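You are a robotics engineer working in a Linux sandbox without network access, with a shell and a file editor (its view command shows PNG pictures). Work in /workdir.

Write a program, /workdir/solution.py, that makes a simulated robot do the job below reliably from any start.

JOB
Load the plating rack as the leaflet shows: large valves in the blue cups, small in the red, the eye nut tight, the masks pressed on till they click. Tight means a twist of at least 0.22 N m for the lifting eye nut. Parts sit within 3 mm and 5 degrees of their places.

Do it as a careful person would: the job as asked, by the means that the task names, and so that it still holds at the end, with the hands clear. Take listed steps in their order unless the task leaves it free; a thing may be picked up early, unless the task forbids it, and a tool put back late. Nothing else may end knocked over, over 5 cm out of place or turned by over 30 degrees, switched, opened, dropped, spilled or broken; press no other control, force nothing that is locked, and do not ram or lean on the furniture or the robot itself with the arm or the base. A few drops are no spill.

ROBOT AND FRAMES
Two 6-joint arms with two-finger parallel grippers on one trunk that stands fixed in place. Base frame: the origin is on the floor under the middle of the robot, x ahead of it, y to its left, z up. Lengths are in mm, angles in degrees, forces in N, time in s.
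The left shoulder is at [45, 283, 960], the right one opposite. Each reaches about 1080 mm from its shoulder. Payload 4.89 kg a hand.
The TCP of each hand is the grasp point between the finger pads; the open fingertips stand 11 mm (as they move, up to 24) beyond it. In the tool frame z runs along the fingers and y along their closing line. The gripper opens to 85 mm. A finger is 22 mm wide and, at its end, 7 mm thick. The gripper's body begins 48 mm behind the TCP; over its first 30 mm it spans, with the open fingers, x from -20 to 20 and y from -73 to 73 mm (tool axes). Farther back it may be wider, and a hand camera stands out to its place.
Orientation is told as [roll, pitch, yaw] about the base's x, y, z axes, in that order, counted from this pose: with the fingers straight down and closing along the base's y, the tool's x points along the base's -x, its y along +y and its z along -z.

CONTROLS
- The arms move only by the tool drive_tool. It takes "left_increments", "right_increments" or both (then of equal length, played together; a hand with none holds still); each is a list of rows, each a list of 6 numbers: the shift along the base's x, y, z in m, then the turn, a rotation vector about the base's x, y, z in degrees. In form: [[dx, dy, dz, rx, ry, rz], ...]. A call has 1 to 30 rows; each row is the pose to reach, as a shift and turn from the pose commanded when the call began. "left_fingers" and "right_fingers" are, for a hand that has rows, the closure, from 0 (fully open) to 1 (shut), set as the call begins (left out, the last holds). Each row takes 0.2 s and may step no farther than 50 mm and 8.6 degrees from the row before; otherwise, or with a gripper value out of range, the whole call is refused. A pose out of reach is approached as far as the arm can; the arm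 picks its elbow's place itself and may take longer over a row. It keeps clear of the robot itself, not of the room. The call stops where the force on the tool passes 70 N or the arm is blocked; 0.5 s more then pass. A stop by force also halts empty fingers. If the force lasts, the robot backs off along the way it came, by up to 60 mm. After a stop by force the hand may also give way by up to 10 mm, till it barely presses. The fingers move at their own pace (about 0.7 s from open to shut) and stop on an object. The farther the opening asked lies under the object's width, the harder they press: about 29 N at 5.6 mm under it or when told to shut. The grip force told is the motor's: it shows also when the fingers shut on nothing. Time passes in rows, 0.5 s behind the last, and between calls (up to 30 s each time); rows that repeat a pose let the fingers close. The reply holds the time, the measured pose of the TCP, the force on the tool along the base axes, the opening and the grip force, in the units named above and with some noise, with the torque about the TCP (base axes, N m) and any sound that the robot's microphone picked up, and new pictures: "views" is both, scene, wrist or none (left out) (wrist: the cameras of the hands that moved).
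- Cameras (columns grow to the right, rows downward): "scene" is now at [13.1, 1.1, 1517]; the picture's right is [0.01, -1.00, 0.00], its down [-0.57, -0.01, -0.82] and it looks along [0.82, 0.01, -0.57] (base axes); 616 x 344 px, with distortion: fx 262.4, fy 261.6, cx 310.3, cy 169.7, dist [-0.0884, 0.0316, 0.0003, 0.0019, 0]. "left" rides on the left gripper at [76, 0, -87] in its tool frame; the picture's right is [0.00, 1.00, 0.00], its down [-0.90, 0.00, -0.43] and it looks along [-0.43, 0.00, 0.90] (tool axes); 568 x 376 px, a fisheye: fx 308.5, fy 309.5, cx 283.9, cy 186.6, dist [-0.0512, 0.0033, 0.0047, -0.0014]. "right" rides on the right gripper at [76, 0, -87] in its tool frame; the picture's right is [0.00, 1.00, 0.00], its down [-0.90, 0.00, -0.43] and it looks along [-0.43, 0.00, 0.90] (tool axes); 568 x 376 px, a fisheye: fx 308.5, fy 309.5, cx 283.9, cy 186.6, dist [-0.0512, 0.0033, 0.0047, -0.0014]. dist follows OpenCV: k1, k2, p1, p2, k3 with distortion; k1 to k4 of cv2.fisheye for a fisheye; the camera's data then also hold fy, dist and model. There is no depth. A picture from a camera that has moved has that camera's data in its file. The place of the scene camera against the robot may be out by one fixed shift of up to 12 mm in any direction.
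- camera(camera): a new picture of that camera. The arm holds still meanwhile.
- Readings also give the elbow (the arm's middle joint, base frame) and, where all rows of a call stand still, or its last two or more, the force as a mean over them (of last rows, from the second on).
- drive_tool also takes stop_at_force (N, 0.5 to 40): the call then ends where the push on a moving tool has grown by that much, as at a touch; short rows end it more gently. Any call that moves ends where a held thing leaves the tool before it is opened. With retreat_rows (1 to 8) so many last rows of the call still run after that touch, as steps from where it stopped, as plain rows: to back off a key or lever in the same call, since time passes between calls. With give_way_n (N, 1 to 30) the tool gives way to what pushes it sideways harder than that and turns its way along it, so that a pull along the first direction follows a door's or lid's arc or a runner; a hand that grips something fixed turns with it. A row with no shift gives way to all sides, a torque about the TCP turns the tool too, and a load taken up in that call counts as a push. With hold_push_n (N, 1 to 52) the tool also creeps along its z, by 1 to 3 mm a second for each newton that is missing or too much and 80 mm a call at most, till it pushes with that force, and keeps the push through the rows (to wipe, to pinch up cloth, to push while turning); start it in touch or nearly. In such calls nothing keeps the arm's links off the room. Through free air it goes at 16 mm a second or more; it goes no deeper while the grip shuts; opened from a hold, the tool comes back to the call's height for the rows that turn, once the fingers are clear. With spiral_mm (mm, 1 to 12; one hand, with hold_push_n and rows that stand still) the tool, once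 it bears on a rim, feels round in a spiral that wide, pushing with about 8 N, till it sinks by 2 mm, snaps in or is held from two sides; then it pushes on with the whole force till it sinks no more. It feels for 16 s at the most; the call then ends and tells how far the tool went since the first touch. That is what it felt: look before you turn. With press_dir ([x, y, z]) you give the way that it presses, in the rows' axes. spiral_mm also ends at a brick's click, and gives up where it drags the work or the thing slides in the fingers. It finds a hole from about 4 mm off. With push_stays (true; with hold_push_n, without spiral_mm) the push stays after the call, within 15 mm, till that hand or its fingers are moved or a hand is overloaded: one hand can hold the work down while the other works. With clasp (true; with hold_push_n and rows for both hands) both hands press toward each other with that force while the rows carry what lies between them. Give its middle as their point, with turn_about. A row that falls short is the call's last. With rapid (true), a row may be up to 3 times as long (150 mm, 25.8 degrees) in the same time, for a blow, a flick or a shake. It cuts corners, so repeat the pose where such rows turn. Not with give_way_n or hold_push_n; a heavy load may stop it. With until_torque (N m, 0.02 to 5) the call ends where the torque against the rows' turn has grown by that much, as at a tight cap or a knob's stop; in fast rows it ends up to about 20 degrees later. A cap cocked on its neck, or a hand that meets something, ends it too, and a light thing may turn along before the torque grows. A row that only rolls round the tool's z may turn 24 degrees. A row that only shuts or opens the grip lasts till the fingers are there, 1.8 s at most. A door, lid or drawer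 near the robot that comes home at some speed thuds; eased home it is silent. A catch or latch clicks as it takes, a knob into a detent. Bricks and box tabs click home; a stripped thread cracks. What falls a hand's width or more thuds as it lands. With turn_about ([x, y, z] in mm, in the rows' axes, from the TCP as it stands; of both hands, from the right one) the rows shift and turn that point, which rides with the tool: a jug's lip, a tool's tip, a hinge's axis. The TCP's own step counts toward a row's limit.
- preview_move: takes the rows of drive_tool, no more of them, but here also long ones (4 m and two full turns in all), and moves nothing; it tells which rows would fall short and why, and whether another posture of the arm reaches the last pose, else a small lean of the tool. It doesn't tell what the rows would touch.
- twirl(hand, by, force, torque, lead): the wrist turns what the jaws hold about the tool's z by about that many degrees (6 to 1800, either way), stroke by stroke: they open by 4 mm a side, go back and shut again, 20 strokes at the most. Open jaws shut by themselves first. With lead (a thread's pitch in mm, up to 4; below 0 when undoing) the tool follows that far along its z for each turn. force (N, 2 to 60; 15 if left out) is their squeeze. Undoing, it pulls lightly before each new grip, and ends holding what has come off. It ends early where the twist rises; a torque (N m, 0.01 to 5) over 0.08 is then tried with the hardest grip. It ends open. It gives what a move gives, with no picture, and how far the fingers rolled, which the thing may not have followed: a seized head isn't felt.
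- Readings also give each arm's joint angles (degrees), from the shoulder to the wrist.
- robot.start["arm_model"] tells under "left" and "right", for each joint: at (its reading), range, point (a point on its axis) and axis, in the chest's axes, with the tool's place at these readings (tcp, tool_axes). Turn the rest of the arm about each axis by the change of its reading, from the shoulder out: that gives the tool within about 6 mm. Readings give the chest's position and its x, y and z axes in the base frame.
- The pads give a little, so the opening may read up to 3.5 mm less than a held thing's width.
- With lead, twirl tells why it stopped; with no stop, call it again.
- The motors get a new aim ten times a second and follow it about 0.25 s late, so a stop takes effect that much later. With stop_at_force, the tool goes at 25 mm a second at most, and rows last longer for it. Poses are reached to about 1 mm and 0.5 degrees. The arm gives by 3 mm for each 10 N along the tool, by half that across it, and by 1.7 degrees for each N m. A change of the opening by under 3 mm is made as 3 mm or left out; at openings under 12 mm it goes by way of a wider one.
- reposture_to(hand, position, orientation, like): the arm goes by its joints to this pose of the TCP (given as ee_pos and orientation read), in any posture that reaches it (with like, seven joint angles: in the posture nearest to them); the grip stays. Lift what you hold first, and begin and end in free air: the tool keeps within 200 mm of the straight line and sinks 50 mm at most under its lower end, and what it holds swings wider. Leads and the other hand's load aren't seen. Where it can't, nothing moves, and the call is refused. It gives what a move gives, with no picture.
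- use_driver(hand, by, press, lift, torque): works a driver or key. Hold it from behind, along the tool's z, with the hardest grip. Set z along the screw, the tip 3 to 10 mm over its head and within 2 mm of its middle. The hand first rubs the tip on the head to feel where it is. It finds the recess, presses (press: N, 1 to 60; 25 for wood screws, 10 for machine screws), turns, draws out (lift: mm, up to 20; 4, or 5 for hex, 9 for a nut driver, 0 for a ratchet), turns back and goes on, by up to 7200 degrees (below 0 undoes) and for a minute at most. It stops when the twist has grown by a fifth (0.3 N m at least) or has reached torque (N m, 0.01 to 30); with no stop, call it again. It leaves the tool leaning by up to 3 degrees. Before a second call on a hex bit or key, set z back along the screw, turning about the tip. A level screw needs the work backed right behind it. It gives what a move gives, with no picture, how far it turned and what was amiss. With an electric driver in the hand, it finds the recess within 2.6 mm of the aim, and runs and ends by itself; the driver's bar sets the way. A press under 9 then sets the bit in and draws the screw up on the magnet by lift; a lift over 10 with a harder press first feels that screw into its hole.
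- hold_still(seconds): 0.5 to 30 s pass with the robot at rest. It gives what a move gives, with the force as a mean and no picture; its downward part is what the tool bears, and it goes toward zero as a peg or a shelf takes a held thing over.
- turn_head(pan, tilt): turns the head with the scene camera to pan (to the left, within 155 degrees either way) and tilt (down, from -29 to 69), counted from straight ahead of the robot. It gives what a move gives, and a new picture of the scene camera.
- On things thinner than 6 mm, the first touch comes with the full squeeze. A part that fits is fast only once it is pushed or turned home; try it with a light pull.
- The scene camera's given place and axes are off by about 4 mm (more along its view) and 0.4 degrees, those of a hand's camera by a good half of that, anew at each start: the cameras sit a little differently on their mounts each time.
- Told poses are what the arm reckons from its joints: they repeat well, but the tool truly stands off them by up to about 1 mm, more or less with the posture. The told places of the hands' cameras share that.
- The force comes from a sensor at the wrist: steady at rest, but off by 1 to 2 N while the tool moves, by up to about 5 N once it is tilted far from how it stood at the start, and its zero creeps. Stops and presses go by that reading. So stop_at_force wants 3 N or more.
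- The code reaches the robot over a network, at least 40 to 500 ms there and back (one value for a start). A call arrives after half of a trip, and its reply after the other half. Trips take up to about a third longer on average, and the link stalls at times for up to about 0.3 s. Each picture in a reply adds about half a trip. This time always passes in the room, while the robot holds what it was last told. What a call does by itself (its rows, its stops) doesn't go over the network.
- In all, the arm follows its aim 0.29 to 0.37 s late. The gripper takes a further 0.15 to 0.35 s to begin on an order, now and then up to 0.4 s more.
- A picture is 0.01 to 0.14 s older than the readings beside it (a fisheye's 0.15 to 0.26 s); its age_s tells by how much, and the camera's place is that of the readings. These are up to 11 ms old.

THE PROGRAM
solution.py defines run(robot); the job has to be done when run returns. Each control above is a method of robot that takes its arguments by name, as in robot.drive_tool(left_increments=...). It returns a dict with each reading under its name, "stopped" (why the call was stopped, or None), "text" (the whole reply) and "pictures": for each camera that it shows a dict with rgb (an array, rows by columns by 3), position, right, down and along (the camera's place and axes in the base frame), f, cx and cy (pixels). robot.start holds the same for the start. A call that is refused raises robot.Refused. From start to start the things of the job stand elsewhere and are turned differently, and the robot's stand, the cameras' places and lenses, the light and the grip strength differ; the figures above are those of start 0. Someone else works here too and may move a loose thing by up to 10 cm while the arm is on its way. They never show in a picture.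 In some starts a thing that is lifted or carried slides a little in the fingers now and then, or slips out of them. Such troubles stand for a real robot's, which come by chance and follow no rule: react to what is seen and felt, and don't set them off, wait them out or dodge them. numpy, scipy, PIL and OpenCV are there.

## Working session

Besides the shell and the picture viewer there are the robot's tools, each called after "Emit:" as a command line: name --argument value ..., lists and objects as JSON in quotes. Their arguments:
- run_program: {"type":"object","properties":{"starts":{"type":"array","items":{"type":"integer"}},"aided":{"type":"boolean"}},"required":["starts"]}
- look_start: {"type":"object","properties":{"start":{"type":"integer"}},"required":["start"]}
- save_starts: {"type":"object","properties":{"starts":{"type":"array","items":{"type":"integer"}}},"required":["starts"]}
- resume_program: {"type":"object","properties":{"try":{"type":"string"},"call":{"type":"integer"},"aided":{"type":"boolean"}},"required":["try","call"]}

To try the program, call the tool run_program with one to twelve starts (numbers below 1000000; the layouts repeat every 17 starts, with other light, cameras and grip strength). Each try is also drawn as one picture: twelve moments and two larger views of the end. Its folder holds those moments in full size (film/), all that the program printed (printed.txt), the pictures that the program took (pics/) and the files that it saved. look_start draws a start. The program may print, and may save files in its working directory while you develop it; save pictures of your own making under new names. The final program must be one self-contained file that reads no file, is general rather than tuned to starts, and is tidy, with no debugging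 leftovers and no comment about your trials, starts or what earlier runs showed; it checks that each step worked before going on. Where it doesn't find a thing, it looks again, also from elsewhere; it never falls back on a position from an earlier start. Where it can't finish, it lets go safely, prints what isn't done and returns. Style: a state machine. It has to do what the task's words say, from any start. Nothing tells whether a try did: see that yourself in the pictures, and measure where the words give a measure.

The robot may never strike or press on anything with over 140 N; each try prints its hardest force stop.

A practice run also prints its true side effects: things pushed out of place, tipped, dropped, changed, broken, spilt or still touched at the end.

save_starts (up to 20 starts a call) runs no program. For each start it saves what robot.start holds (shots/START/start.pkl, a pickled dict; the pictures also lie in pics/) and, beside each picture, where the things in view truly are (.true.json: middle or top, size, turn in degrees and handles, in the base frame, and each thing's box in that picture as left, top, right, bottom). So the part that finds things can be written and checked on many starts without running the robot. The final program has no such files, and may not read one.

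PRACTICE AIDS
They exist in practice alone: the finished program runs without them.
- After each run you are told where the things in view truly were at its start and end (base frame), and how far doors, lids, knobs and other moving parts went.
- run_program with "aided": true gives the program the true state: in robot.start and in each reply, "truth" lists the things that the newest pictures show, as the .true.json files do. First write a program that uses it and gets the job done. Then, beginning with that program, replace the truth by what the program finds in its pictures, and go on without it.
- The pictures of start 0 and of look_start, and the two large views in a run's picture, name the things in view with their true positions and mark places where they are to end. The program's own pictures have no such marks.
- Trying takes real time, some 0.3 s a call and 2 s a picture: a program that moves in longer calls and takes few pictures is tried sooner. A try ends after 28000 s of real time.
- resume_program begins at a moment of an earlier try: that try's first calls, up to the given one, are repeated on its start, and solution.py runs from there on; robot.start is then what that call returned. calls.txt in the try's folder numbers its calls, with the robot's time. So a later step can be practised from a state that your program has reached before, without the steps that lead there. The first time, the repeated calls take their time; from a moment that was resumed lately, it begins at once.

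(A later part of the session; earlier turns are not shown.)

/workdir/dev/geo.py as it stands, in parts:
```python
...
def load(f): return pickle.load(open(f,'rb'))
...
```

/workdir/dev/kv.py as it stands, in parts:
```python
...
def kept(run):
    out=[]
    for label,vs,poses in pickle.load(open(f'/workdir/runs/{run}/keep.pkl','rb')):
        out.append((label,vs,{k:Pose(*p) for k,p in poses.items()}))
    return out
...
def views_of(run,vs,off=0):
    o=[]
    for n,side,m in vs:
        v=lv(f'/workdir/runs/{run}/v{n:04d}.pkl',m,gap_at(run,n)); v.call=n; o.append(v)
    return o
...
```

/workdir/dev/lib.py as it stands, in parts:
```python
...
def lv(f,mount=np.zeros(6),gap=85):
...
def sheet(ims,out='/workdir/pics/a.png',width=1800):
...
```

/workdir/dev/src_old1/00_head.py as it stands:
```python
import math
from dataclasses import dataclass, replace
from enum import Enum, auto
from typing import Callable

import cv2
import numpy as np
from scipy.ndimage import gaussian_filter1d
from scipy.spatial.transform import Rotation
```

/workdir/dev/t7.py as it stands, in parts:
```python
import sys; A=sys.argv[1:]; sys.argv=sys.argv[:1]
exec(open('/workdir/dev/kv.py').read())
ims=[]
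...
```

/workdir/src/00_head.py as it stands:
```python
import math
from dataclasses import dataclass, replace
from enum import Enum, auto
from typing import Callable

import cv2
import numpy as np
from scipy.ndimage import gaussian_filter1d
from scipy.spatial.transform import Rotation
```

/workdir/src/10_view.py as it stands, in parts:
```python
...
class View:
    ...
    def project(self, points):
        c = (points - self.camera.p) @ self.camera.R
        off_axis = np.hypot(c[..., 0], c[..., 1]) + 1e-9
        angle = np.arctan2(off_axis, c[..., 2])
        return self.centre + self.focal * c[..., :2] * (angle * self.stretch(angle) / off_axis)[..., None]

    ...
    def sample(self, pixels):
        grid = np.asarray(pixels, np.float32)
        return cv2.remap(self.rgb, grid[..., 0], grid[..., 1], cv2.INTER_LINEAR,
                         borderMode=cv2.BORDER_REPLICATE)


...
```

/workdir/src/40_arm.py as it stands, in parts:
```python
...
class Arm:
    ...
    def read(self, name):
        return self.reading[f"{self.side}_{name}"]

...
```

```bash
cd /workdir; for s in 4 6 7; do echo == $s; grep "held \|short\|touch " runs/014_start$s/log.txt | sed 's/  */ /g; s/\[ /[/g; s/ \]/]/g' | python -c "
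import sys,re,numpy as np
o=''
for l in sys.stdin:
    m=re.match(r' ?\[(\d+)\] held (.*) <\[(.*?)\] y.* l(.*?)> shift \[(.*?)\] ([\d.]+) (?:TRUE \[(.*?)\] z\[(.*?),.* t(\d+)|None)',l)
    if m:
        p=np.array(m[3].split(),float); sh=np.array(m[5].split(),float)
        dz=p[2]-float(m[8]) if m[8] else 0
        o+=' | %s %s l%s sh%.1f s%s dz%.1f t%s'%(m[1],m[2][:7],m[4],np.linalg.norm(sh),m[6],dz,m[9])
    elif 'short' in l: print(o,' short',l.split()[2]); o=''
    else: print(o,l.strip()[:30]); o=''
"; done
```

```text
== 4
 [30] touch 0.5 [0.3 -0.3 1.6]
 [73] touch 0.0 [0. 0. 1.6]
 [87] touch 0.3 [1.3 0.8 1.]
 | 105 sleeve l1.1 sh0.5 s0.69 dz0.4 t1 | 107 sleeve l0.2 sh0.1 s0.75 dz-0.1 t0  short 47.58
 111 r t220.8 n3 hold_pu=8 pres
  short -0.52
 | 139 large v l0.3 sh0.2 s0.82 dz0.3 t0 | 141 large v l0.1 sh0.3 s0.77 dz1.0 t0  short -0.13
 | 160 large v l0.0 sh0.9 s0.59 dz-0.6 t0 | 162 large v l0.2 sh0.3 s0.68 dz-0.3 t0  short -1.33
 | 181 large v l1.0 sh1.0 s0.56 dz-1.1 t0 | 183 large v l0.5 sh1.0 s0.72 dz-1.3 t1  short -1.36
 | 202 large v l0.3 sh0.6 s0.86 dz0.7 t0 | 204 large v l0.3 sh0.2 s0.78 dz0.1 t0  short -0.52
 | 228 small v l0.5 sh0.6 s0.87 dz-1.2 t0 | 230 small v l0.2 sh0.3 s0.63 dz-1.6 t0  short -1.8
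 | 249 small v l0.8 sh0.6 s0.65 dz0.3 t0 | 251 small v l0.6 sh0.4 s0.69 dz0.2 t0  short 0.09
 | 270 small v l0.3 sh0.7 s0.79 dz-0.2 t0 | 272 small v l0.7 sh0.1 s0.66 dz-0.2 t0  short -1.4
 | 315 small v l0.3 sh0.8 s0.9 dz-1.9 t0 | 317 small v l0.1 sh0.1 s0.66 dz-1.5 t0  short -1.81
 | 341 spider l0.5 sh1.2 s0.77 dz1.5 t0 | 343 spider l0.2 sh0.3 s0.77 dz1.2 t0  short 32.98
 346 r t567.2 n3 hold_pu=8 pres
  short 0.38
 | 380 eye nut l0.4 sh0.9 s0.45 dz0.0 tNone | 382 eye nut l0.4 sh0.3 s0.51 dz0.0 tNone [450] touch 0.31 [-0.4 -0.5 0.
 | 464 mask l0.1 sh1.4 s0.57 dz0.5 t1 | 466 mask l0.1 sh0.4 s0.6 dz-0.2 t1  short 0.95
 | 491 mask l0.3 sh1.0 s0.73 dz-0.3 t0 | 493 mask l0.1 sh0.2 s0.62 dz0.1 t0  short 0.29
 | 518 mask l0.2 sh0.8 s0.59 dz0.0 t0 | 520 mask l0.2 sh0.1 s0.59 dz0.2 t0  short 0.59
 | 544 mask l0.1 sh0.8 s0.61 dz66.5 t0 | 546 mask l0.2 sh0.3 s0.76 dz24.5 t0  short 1.52
 | 570 mask l0.1 sh0.8 s0.66 dz67.2 t0 | 572 mask l0.2 sh0.4 s0.7 dz25.0 t0  short -0.06
 | 597 mask l0.5 sh0.8 s0.7 dz-0.2 t1 | 599 mask l0.1 sh0.3 s0.82 dz0.1 t0  short 0.96
 | 624 mask l0.2 sh0.7 s0.43 dz-0.9 t0 | 626 mask l0.3 sh0.2 s0.62 dz-1.1 t0  short -0.16
 | 650 mask l0.1 sh0.6 s0.36 dz65.9 t0 | 652 mask l0.2 sh0.8 s0.53 dz24.4 t0  short 0.92
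== 6
 [30] touch 0.6 [-0.2 0.1 0.2]
 [44] touch 0.1 [0. -0.1 0.1]
 | 62 sleeve l0.8 sh0.7 s0.73 dz-0.1 t1 | 64 sleeve l0.5 sh0.4 s0.7 dz-0.2 t0  short 31.2
 68 r t155.8 n3 hold_pu=8 press
  short -0.2
 | 91 large v l0.3 sh0.4 s0.78 dz-0.5 t0 | 93 large v l0.3 sh0.2 s0.7 dz-0.8 t0  short -1.49
 | 112 large v l0.2 sh1.1 s0.65 dz0.2 t0 | 114 large v l0.2 sh0.4 s0.71 dz-0.2 t0  short -0.32
 | 133 large v l0.4 sh0.2 s0.53 dz0.1 t0 | 135 large v l0.5 sh0.8 s0.74 dz-0.3 t0  short -0.53
 | 158 large v l0.2 sh0.8 s0.72 dz-2.6 t0 | 160 large v l0.5 sh0.7 s0.63 dz-2.9 t0  short -2.68
 | 179 small v l0.4 sh0.4 s0.8 dz-1.6 t0 | 181 small v l0.3 sh0.5 s0.68 dz-1.5 t0  short -2.02
 | 200 small v l0.6 sh1.1 s0.67 dz-1.0 t0 | 202 small v l0.5 sh0.3 s0.68 dz-0.9 t0  short -0.76
 | 221 small v l0.3 sh0.6 s0.74 dz-0.8 t0 | 223 small v l0.6 sh0.6 s0.65 dz-1.4 t0  short -1.37
 | 247 small v l0.2 sh0.8 s0.81 dz-0.3 t0 | 249 small v l0.3 sh0.1 s0.66 dz-0.1 t0  short -1.3
 | 273 spider l0.2 sh0.7 s0.69 dz0.7 t0 | 275 spider l0.2 sh0.3 s0.67 dz0.2 t0  short 0.17
 | 378 eye nut l0.1 sh1.9 s0.6 dz0.0 tNone | 380 eye nut l0.1 sh0.2 s0.65 dz0.0 tNone [450] touch 0.0 [-0.4 0.1 0.5]
 | 464 mask l0.3 sh0.6 s0.47 dz-1.2 t0 | 466 mask l0.3 sh0.2 s0.52 dz-0.7 t0  short 0.16
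 | 491 mask l0.2 sh1.4 s0.57 dz1.5 t0 | 493 mask l0.3 sh0.6 s0.55 dz1.7 t0  short 1.61
 515 r t985.2 n8 [833.0, -274.8
 [529] touch -6.01 [0.1 -0.3 0.
 | 547 mask l0.3 sh0.6 s0.62 dz67.2 t0 | 549 mask l0.3 sh0.3 s0.61 dz23.9 t0  short 0.83
 | 574 mask l0.1 sh0.5 s0.46 dz0.1 t0 | 576 mask l0.1 sh0.3 s0.54 dz-0.4 t0  short 0.78
 | 601 mask l0.3 sh0.5 s0.71 dz66.6 t0 | 603 mask l0.3 sh0.5 s0.63 dz24.2 t0  short 1.15
 | 627 mask l0.5 sh1.9 s0.6 dz66.9 t0 | 629 mask l0.3 sh0.2 s0.71 dz23.6 t0  short 1.61
 | 654 mask l0.3 sh0.9 s0.47 dz0.1 t0 | 656 mask l0.4 sh0.3 s0.61 dz-0.1 t0  short 14.02
  short 14.22
  short 0.72
 | 698 mask l0.1 sh0.4 s0.31 dz-8.1 t89 | 700 mask l0.2 sh0.3 s0.31 dz-8.3 t89  short 5.3
 [725] touch -5.39 [0.3 0.3 0.4
== 7
 [30] touch 1.2 [-0.1 0. 0.2]
 [44] touch 0.7 [0.4 0.4 0.9]
 | 62 sleeve l0.3 sh0.7 s0.7 dz0.5 t0 | 64 sleeve l0.2 sh0.1 s0.76 dz1.3 t0  short -0.11
 | 89 large v l0.3 sh1.0 s0.82 dz-1.3 t0 | 91 large v l0.6 sh0.3 s0.73 dz-0.9 t0  short -1.97
 | 110 large v l0.1 sh1.1 s0.69 dz-0.1 t0 | 112 large v l0.2 sh0.1 s0.64 dz-0.7 t0  short -0.9
 | 136 large v l0.1 sh0.5 s0.48 dz-0.5 t0 | 138 large v l0.3 sh0.2 s0.68 dz-0.2 t0  short -1.71
 | 157 large v l0.1 sh0.7 s0.8 dz0.5 t0 | 159 large v l0.2 sh0.2 s0.6 dz0.7 t0  short -1.32
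 | 178 small v l0.3 sh1.1 s0.88 dz0.8 t0 | 180 small v l0.2 sh0.2 s0.7 dz1.0 t0  short -0.36
 | 199 small v l0.6 sh0.7 s0.42 dz0.3 t0 | 201 small v l0.7 sh1.3 s0.52 dz0.1 t1  short -1.18
 | 220 small v l0.4 sh1.1 s0.76 dz-0.1 t0 | 222 small v l0.4 sh0.7 s0.68 dz0.4 t0  short -1.59
 | 241 small v l0.1 sh1.1 s0.91 dz0.1 t0 | 243 small v l0.4 sh0.6 s0.59 dz0.4 t0  short -1.13
 | 267 spider l0.4 sh1.0 s0.84 dz2.4 t0 | 269 spider l0.1 sh0.4 s0.85 dz1.5 t0  short 0.86
 | 304 eye nut l0.4 sh0.6 s0.54 dz1.1 t0 | 306 eye nut l0.1 sh0.5 s0.47 dz1.1 t0 [374] touch 0.08 [-0.2 0.4 1.2
 | 388 mask l0.3 sh1.1 s0.7 dz0.2 t0 | 390 mask l0.2 sh0.4 s0.72 dz-0.6 t0  short 0.12
 | 414 mask l0.4 sh1.2 s0.84 dz66.6 t0 | 416 mask l0.4 sh0.1 s0.74 dz24.8 t0  short 14.79
  short 14.79
  short 0.09
 | 447 mask l0.2 sh0.3 s0.49 dz0.4 t0 | 449 mask l0.3 sh1.5 s0.64 dz1.0 t0  short 14.53
  short 15.33
  short 0.63
 | 479 mask l0.1 sh1.4 s0.56 dz1.2 t3 | 481 mask l0.2 sh0.2 s0.55 dz0.9 t3  short 1.21
 | 505 mask l0.3 sh0.7 s0.71 dz66.9 t0 | 507 mask l0.3 sh0.2 s0.76 dz25.3 t0  short 1.11
 | 531 mask l0.4 sh1.1 s0.71 dz1.1 t0 | 533 mask l0.1 sh0.5 s0.79 dz0.9 t0  short 1.02
 | 557 mask l0.3 sh0.4 s0.57 dz0.5 t0 | 559 mask l0.2 sh0.4 s0.56 dz0.7 t0  short 1.18
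 | 583 mask l0.2 sh0.4 s0.51 dz66.8 t0 | 585 mask l0.2 sh0.2 s0.58 dz24.4 t0  short 0.84
```

```bash
cd /workdir; grep -n "found\|TROUBLE\|close" runs/014_start6/log.txt | sed 's/  */ /g; s/\[ /[/g' | awk -F'[][]' '$2>=340 && $2<=700' | grep -v valve | cut -c1-150 | head -50; cat > dev/sv.py <<'E'
import sys; A=sys.argv[1:]; sys.argv=sys.argv[:1]
exec(open('/workdir/dev/kv.py').read())
ims=[]
for a in A[1:]:
    run,ns=a.split(':')
    for n in ns.split(','):
        v=lv(f'/workdir/runs/{run}/v{int(n):04d}.pkl'); im=cv2.resize(v.rgb.astype(np.uint8)[::-1,::-1,::-1],None,fx=float(A[0]),fy=float(A[0]),interpolation=cv2.INTER_CUBIC)
        cv2.putText(im,f'{run} {n}',(3,14),0,0.5,(0,255,255),1); ims.append(im)
sheet(ims)
E
python dev/sv.py 1.5 014_start6:285,286,535,537,689,691; ls runs/014_start6/v0{28,53,68,69}*
```

```text
449: [341] TROUBLE PICK no eye nut is to be seen
456: [346] found mask <[833.44 -194.33 747.53] y0.0 l0.0> 0.88 TRUE [835.0, -195.0, 759.0] z[748.0, 771.0] y-90.0 t0
457: [346] found mask <[827.14 -226.97 746.82] y0.0 l0.0> 0.87 TRUE [829.0, -227.0, 759.0] z[748.0, 771.0] y-89.0 t0
458: [346] found mask <[833.34 -274.84 747.08] y0.0 l0.0> 0.86 TRUE [835.0, -275.0, 759.0] z[748.0, 771.0] y-90.0 t0
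459: [346] found mask <[864.77 -282.29 747.16] y0.0 l0.0> 0.84 TRUE [835.0, -275.0, 759.0] z[748.0, 771.0] y-90.0 t0
460: [346] found mask <[870.38 -245.46 746.82] y0.0 l0.0> 0.8 TRUE [829.0, -227.0, 759.0] z[748.0, 771.0] y-89.0 t0
461: [346] found mask <[873.76 -194.34 746.41] y0.0 l0.0> 0.77 TRUE [835.0, -195.0, 759.0] z[748.0, 771.0] y-90.0 t0
462: [346] found mask <[833.65 -143. 746.95] y0.0 l0.0> 0.76 TRUE [835.0, -144.0, 759.0] z[748.0, 771.0] y-88.0 t0
463: [346] found mask <[871.71 -144.42 745.55] y0.0 l0.0> 0.65 TRUE [872.0, -145.0, 759.0] z[748.0, 771.0] y-90.0 t0
470: [356] found mask <[882.67 -351.57 747.36] y0.0 l0.0> 0.51 TRUE [835.0, -275.0, 759.0] z[748.0, 771.0] y-90.0 t0
477: [366] found eye nut <[891.58 -356.42 742.15] y28.6 l0.0> 0.52 None
482: [371] close eye nut <[892.26 -355.73 738.91] y26.6 l0.0> 0.55 None
596: [457] close mask <[833.68 -194.78 748.08] y0.0 l0.0> 0.9 TRUE [835.0, -195.0, 759.0] z[748.0, 771.0] y-90.0 t0
635: [484] close mask <[826.68 -227.48 749.33] y0.0 l0.0> 0.92 TRUE [829.0, -227.0, 759.0] z[748.0, 771.0] y-89.0 t0
672: [510] close mask <[833.35 -274.52 748.53] y0.0 l0.0> 0.91 TRUE [835.0, -275.0, 759.0] z[748.0, 771.0] y-90.0 t0
680: [515] TROUBLE PLACE the part has slipped out of the fingers
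704: [535] found mask <[869.85 -245.74 747.94] y0.0 l0.0> 0.77 TRUE [847.0, -283.0, 754.0] z[745.0, 764.0] y-124.0 t90
705: [535] found mask <[833.28 -143.73 748.2 ] y0.0 l0.0> 0.77 TRUE [835.0, -144.0, 759.0] z[748.0, 771.0] y-88.0 t0
706: [535] found mask <[873.51 -194.69 747.02] y0.0 l0.0> 0.75 TRUE [872.0, -145.0, 759.0] z[748.0, 771.0] y-90.0 t0
707: [535] found mask <[863.94 -282.13 748.07] y0.0 l0.0> 0.72 TRUE [847.0, -283.0, 754.0] z[745.0, 764.0] y-124.0 t90
708: [535] found mask <[871. -145.05 746.51] y0.0 l0.0> 0.66 TRUE [872.0, -145.0, 759.0] z[748.0, 771.0] y-90.0 t0
709: [535] found mask <[848.81 -286.06 737.27] y0.0 l0.0> 0.53 TRUE [847.0, -283.0, 754.0] z[745.0, 764.0] y-124.0 t90
714: [540] close mask <[870.68 -245.18 748.02] y0.0 l0.0> 0.86 TRUE [847.0, -283.0, 754.0] z[745.0, 764.0] y-124.0 t90
753: [567] close mask <[833.73 -143.57 747.91] y0.0 l0.0> 0.88 TRUE [835.0, -144.0, 759.0] z[748.0, 771.0] y-88.0 t0
792: [594] close mask <[873.75 -194.85 748.32] y0.0 l0.0> 0.84 TRUE [872.0, -145.0, 759.0] z[748.0, 771.0] y-90.0 t0
829: [620] close mask <[864.77 -282.15 748.46] y0.0 l0.0> 0.73 TRUE [847.0, -283.0, 754.0] z[745.0, 764.0] y-124.0 t90
868: [647] close mask <[870.6 -145.34 748.12] y0.0 l0.0> 0.8 TRUE [872.0, -145.0, 759.0] z[748.0, 771.0] y-90.0 t0
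915: [680] close mask <[849.08 -286.57 738.79] y0.0 l0.0> 0.31 TRUE [847.0, -283.0, 754.0] z[745.0, 764.0] y-124.0 t90
916: [680] TROUBLE PICK the mask is not where it was
925: [686] found mask <[849.33 -286.12 736.54] y0.0 l0.0> 0.53 TRUE [847.0, -283.0, 754.0] z[745.0, 764.0] y-124.0 t90
926: [686] found mask <[840.44 -280.26 755.9 ] y0.0 l0.0> 0.52 TRUE [847.0, -283.0, 754.0] z[745.0, 764.0] y-124.0 t90
931: [691] close mask <[849.81 -286.1 737.62] y0.0 l0.0> 0.46 TRUE [847.0, -283.0, 754.0] z[745.0, 764.0] y-124.0 t90
runs/014_start6/v0281.pkl
runs/014_start6/v0284.pkl
runs/014_start6/v0286.pkl
runs/014_start6/v0289.pkl
runs/014_start6/v0533.pkl
runs/014_start6/v0535.pkl
runs/014_start6/v0538.pkl
runs/014_start6/v0680.pkl
runs/014_start6/v0684.pkl
runs/014_start6/v0686.pkl
runs/014_start6/v0689.pkl
runs/014_start6/v0691.pkl
runs/014_start6/v0698.pklTraceback (most recent call last):
  File "/workdir/dev/sv.py", line 7, in <module>
    v=lv(f'/workdir/runs/{run}/v{int(n):04d}.pkl'); im=cv2.resize(v.rgb.astype(np.uint8)[::-1,::-1,::-1],None,fx=float(A[0]),fy=float(A[0]),interpolation=cv2.INTER_CUBIC)
  File "<string>", line 8, in lv
FileNotFoundError: [Errno 2] No such file or directory: '/workdir/runs/014_start6/v0285.pkl'
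```

```bash
cd /workdir; python dev/sv.py 1.5 014_start6:281,689,691,371; grep -n "stopped in row 7" -A8 runs/014_start6/log.txt | cut -c1-220 | head -12; python - <<'E'
import pickle,numpy as np
m=pickle.load(open('/workdir/shots/3/start.pkl','rb'))['arm_model']
for s in m: print(s,m[s]['range'],m[s]['at'])
E
```

```text
679:515 r t985.2 n8  [833.0, -274.8, 924.7] [0.0, 0.0, 10.6] F [0.1, 0.4, -0.1] Tz -0.01 g 0.0 28.8 stopped in row 7 (right hand): the held thing left the tool; the comma
680-   [515] TROUBLE PLACE the part has slipped out of the fingers
681-   [515] STATE RECOVER 13 wall 1568
682-516 r t986.6 n1 fingers=0.88 [833.1, -274.8, 924.9] [0.0, 0.1, 10.6] F [0.0, -0.3, 0.2] Tz 0.0 g 9.9 0.0 
683-517 r t987.8 n2  [833.3, -274.9, 940.2] [0.0, 0.1, 10.6] F [0.2, -0.3, -0.4] Tz 0.02 g 9.9 0.0 
684-518 r t990.5 n9 fingers=0.0 [559.8, -399.7, 1040.0] [0.1, 0.0, 0.1] F [0.4, 0.4, -0.1] Tz 0.01 g 85.3 0.0 
685-519 r t993.1 n9 fingers=0.0 [616.8, -59.5, 974.5] [0.0, -5.0, -0.1] F [0.5, 0.9, 0.3] Tz 0.0 g 85.3 0.0 
686-521 r t996.4 n4 fingers=0.0 [669.4, 55.3, 940.6] [0.0, -0.1, -0.1] F [0.0, 0.3, -0.3] Tz 0.0 g 85.3 0.3 
687-522 r t997.8 n3  [668.1, 56.1, 913.8] [0.0, -0.1, -0.1] F [-0.1, 0.2, 0.0] Tz 0.01 g 85.3 0.0 
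--
883:658 r t1217.1 n11 stop_at=12 [707.7, -55.8, 887.0] [-0.4, -0.1, -71.7] F [0.0, 0.1, -0.1] Tz 0.01 g 12.7 35.5 stopped in row 7 (right hand): the force on the tool changed by as muc
884-   [658] short 14.02 off [ 0.28  0.01 14.02] [ 0.   0.1 -0.1] [0.01, 0.04, 0.01]
left [[-170.0, 170.0], [-95.0, 112.0], [0.0, 0.0], [2.0, 164.0], [-66.0, 273.0], [-170.0, 170.0], [-175.0, 175.0]] [2.11, 10.8, 0.0, 87.55, 98.57, 90.03, 2.15]
right [[-170.0, 170.0], [-95.0, 112.0], [0.0, 0.0], [2.0, 164.0], [-66.0, 273.0], [-170.0, 170.0], [-175.0, 175.0]] [9.84, 0.06, 0.0, 92.4, 92.51, 89.94, 9.87]
```

View /workdir/pics/a.png

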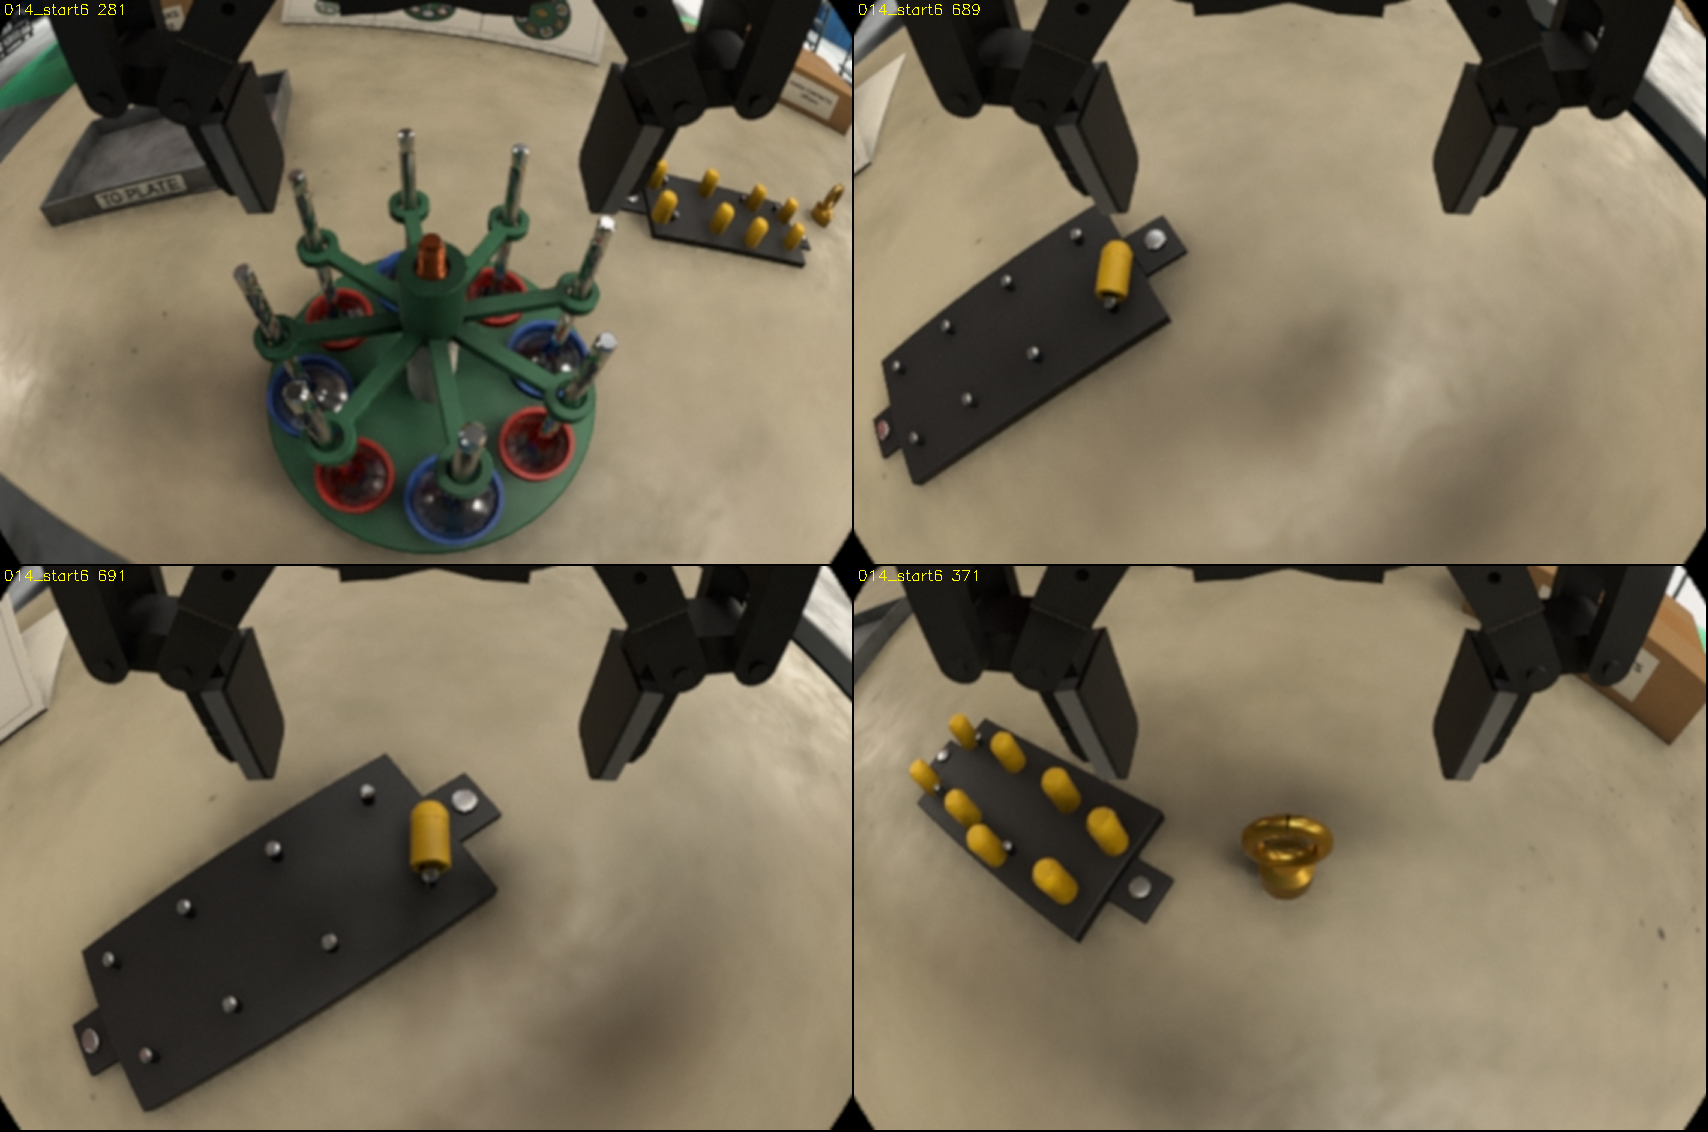

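```bash
cd /workdir; cat > dev/t8.py <<'E'
import sys; sys.argv=sys.argv[:1]
exec(open('/workdir/dev/kv.py').read())
run='014_start7'
vs=[vs for l,vs,P in kept(run) if l=='survey' and vs[0][1]=='left'][0]
A,B=views_of(run,vs)
def fl(v,z):
    x,y=np.meshgrid(np.arange(920,760,-.4),np.arange(400,130,-.4),indexing='ij')
    return v.sample(v.project(np.stack([x,y,0*x+z],-1))).mean(-1)
ims=[]
for z in (760,765,770,775):
    a,b=fl(A,z),fl(B,z); im=np.clip(np.dstack([a,a,b])*1.3,0,255).astype(np.uint8); cv2.putText(im,str(z),(3,14),0,0.5,(0,255,255),1); ims.append(im)
v=lv('/workdir/runs/014_start6/v0691.pkl'); ims.append(cv2.resize(v.rgb[::-1,::-1,::-1][145:220,255:320].astype(np.uint8),None,fx=6,fy=6,interpolation=cv2.INTER_CUBIC))
sheet(ims,width=1400)
E
python dev/t8.py
```

```text
(no output)
```

View /workdir/pics/a.png

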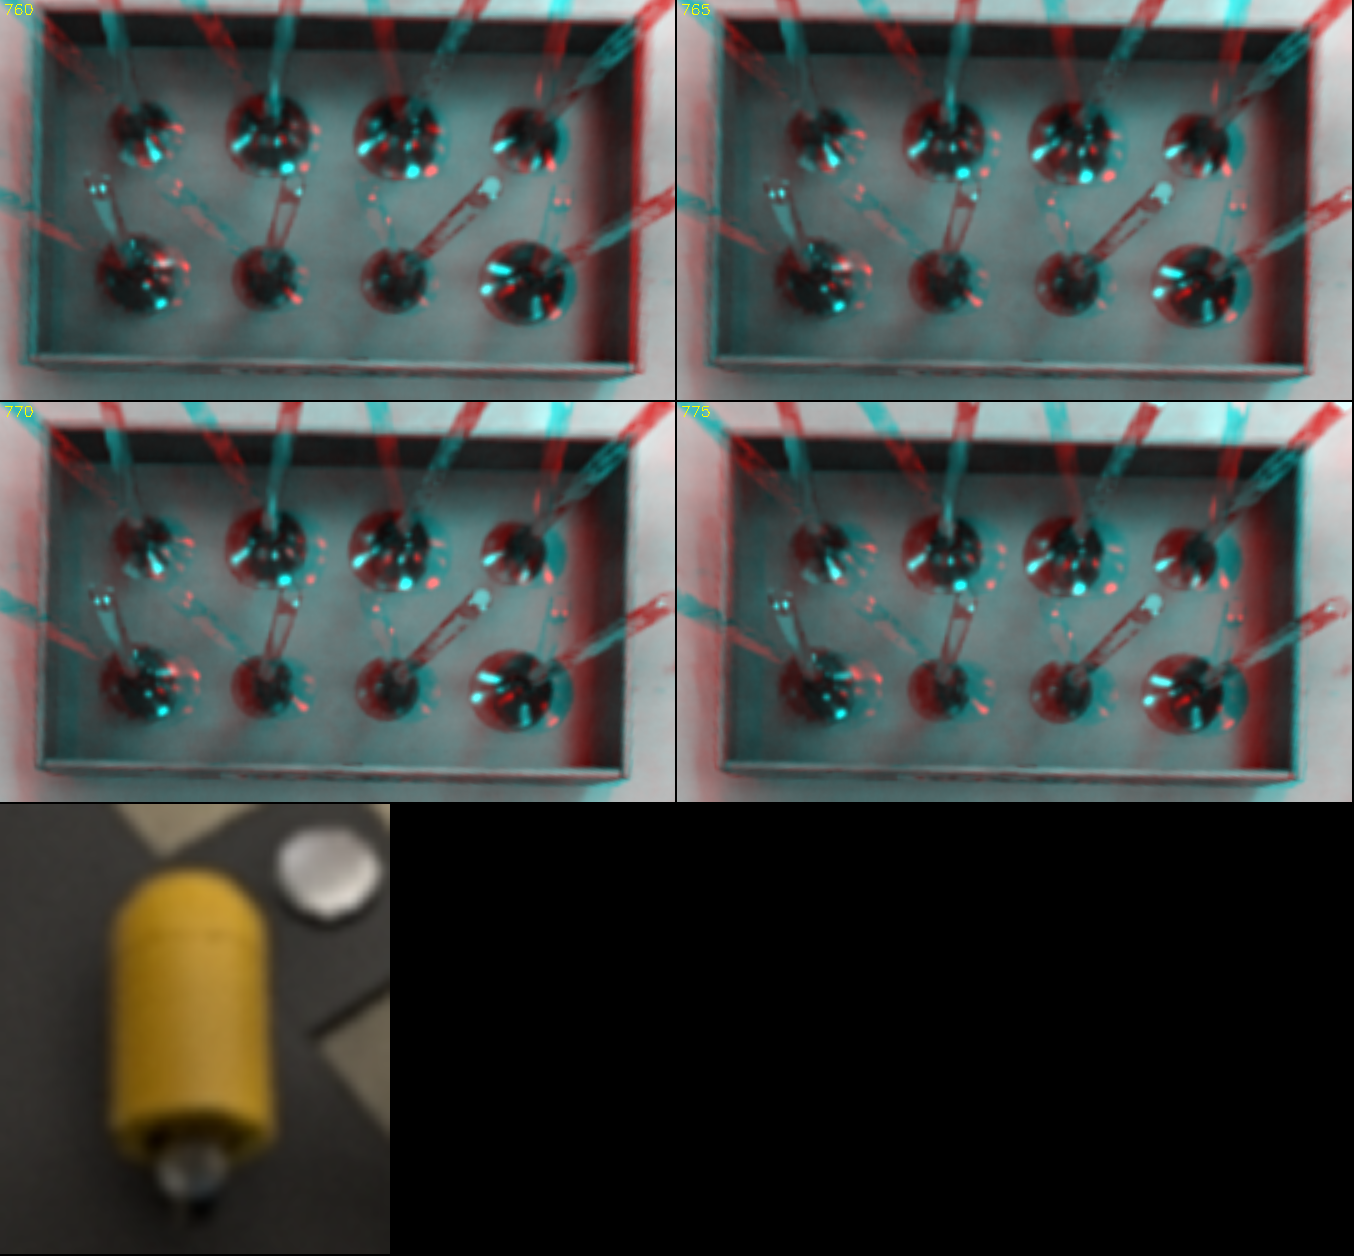

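```bash
cd /workdir; ls; wc -l src/*.py; cat dev/build.py
```

```text
dev
pics
runs
shots
solution.py
src
start0
tab.py
   10 src/00_head.py
  285 src/10_view.py
  273 src/20_parts.py
  163 src/40_arm.py
  558 src/50_job.py
 1289 total
"""build.py final | build.py dev [stop=STATE] [resume=state.pkl] [calls=N] [wall=S] [extra=file]"""
import sys, glob, base64, pickle
opt = dict(a.split('=') for a in sys.argv[2:])
src = ''
for f in sorted(glob.glob('/workdir/src/*.py')):
    t = open(f).read().strip('\n')
    src += t + ('\n\n' if f.endswith('00_head.py') else '\n\n\n')
src = src.rstrip('\n') + '\n'
if sys.argv[1] == 'final':
    src = ''.join(l for l in src.splitlines(True) if not l.rstrip().endswith('#dbg'))
else:
    res = base64.b64encode(open(opt['resume'], 'rb').read()).decode() if 'resume' in opt else ''
    model = pickle.load(open('/workdir/shots/3/start.pkl', 'rb'))['arm_model']
    src += f"\nCALLS={opt.get('calls', 1500)}; WALL={opt.get('wall', 3000)}; STOP_AT={opt.get('stop', '')!r}; RESUME={res!r}\nARM_MODEL={model!r}\n"
    src += open('/workdir/dev/harness.py').read()
    if 'extra' in opt: src += open(opt['extra']).read()
compile(src, 'solution.py', 'exec')
open('/workdir/solution.py', 'w').write(src)
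print(len(src.splitlines()), 'lines')
```

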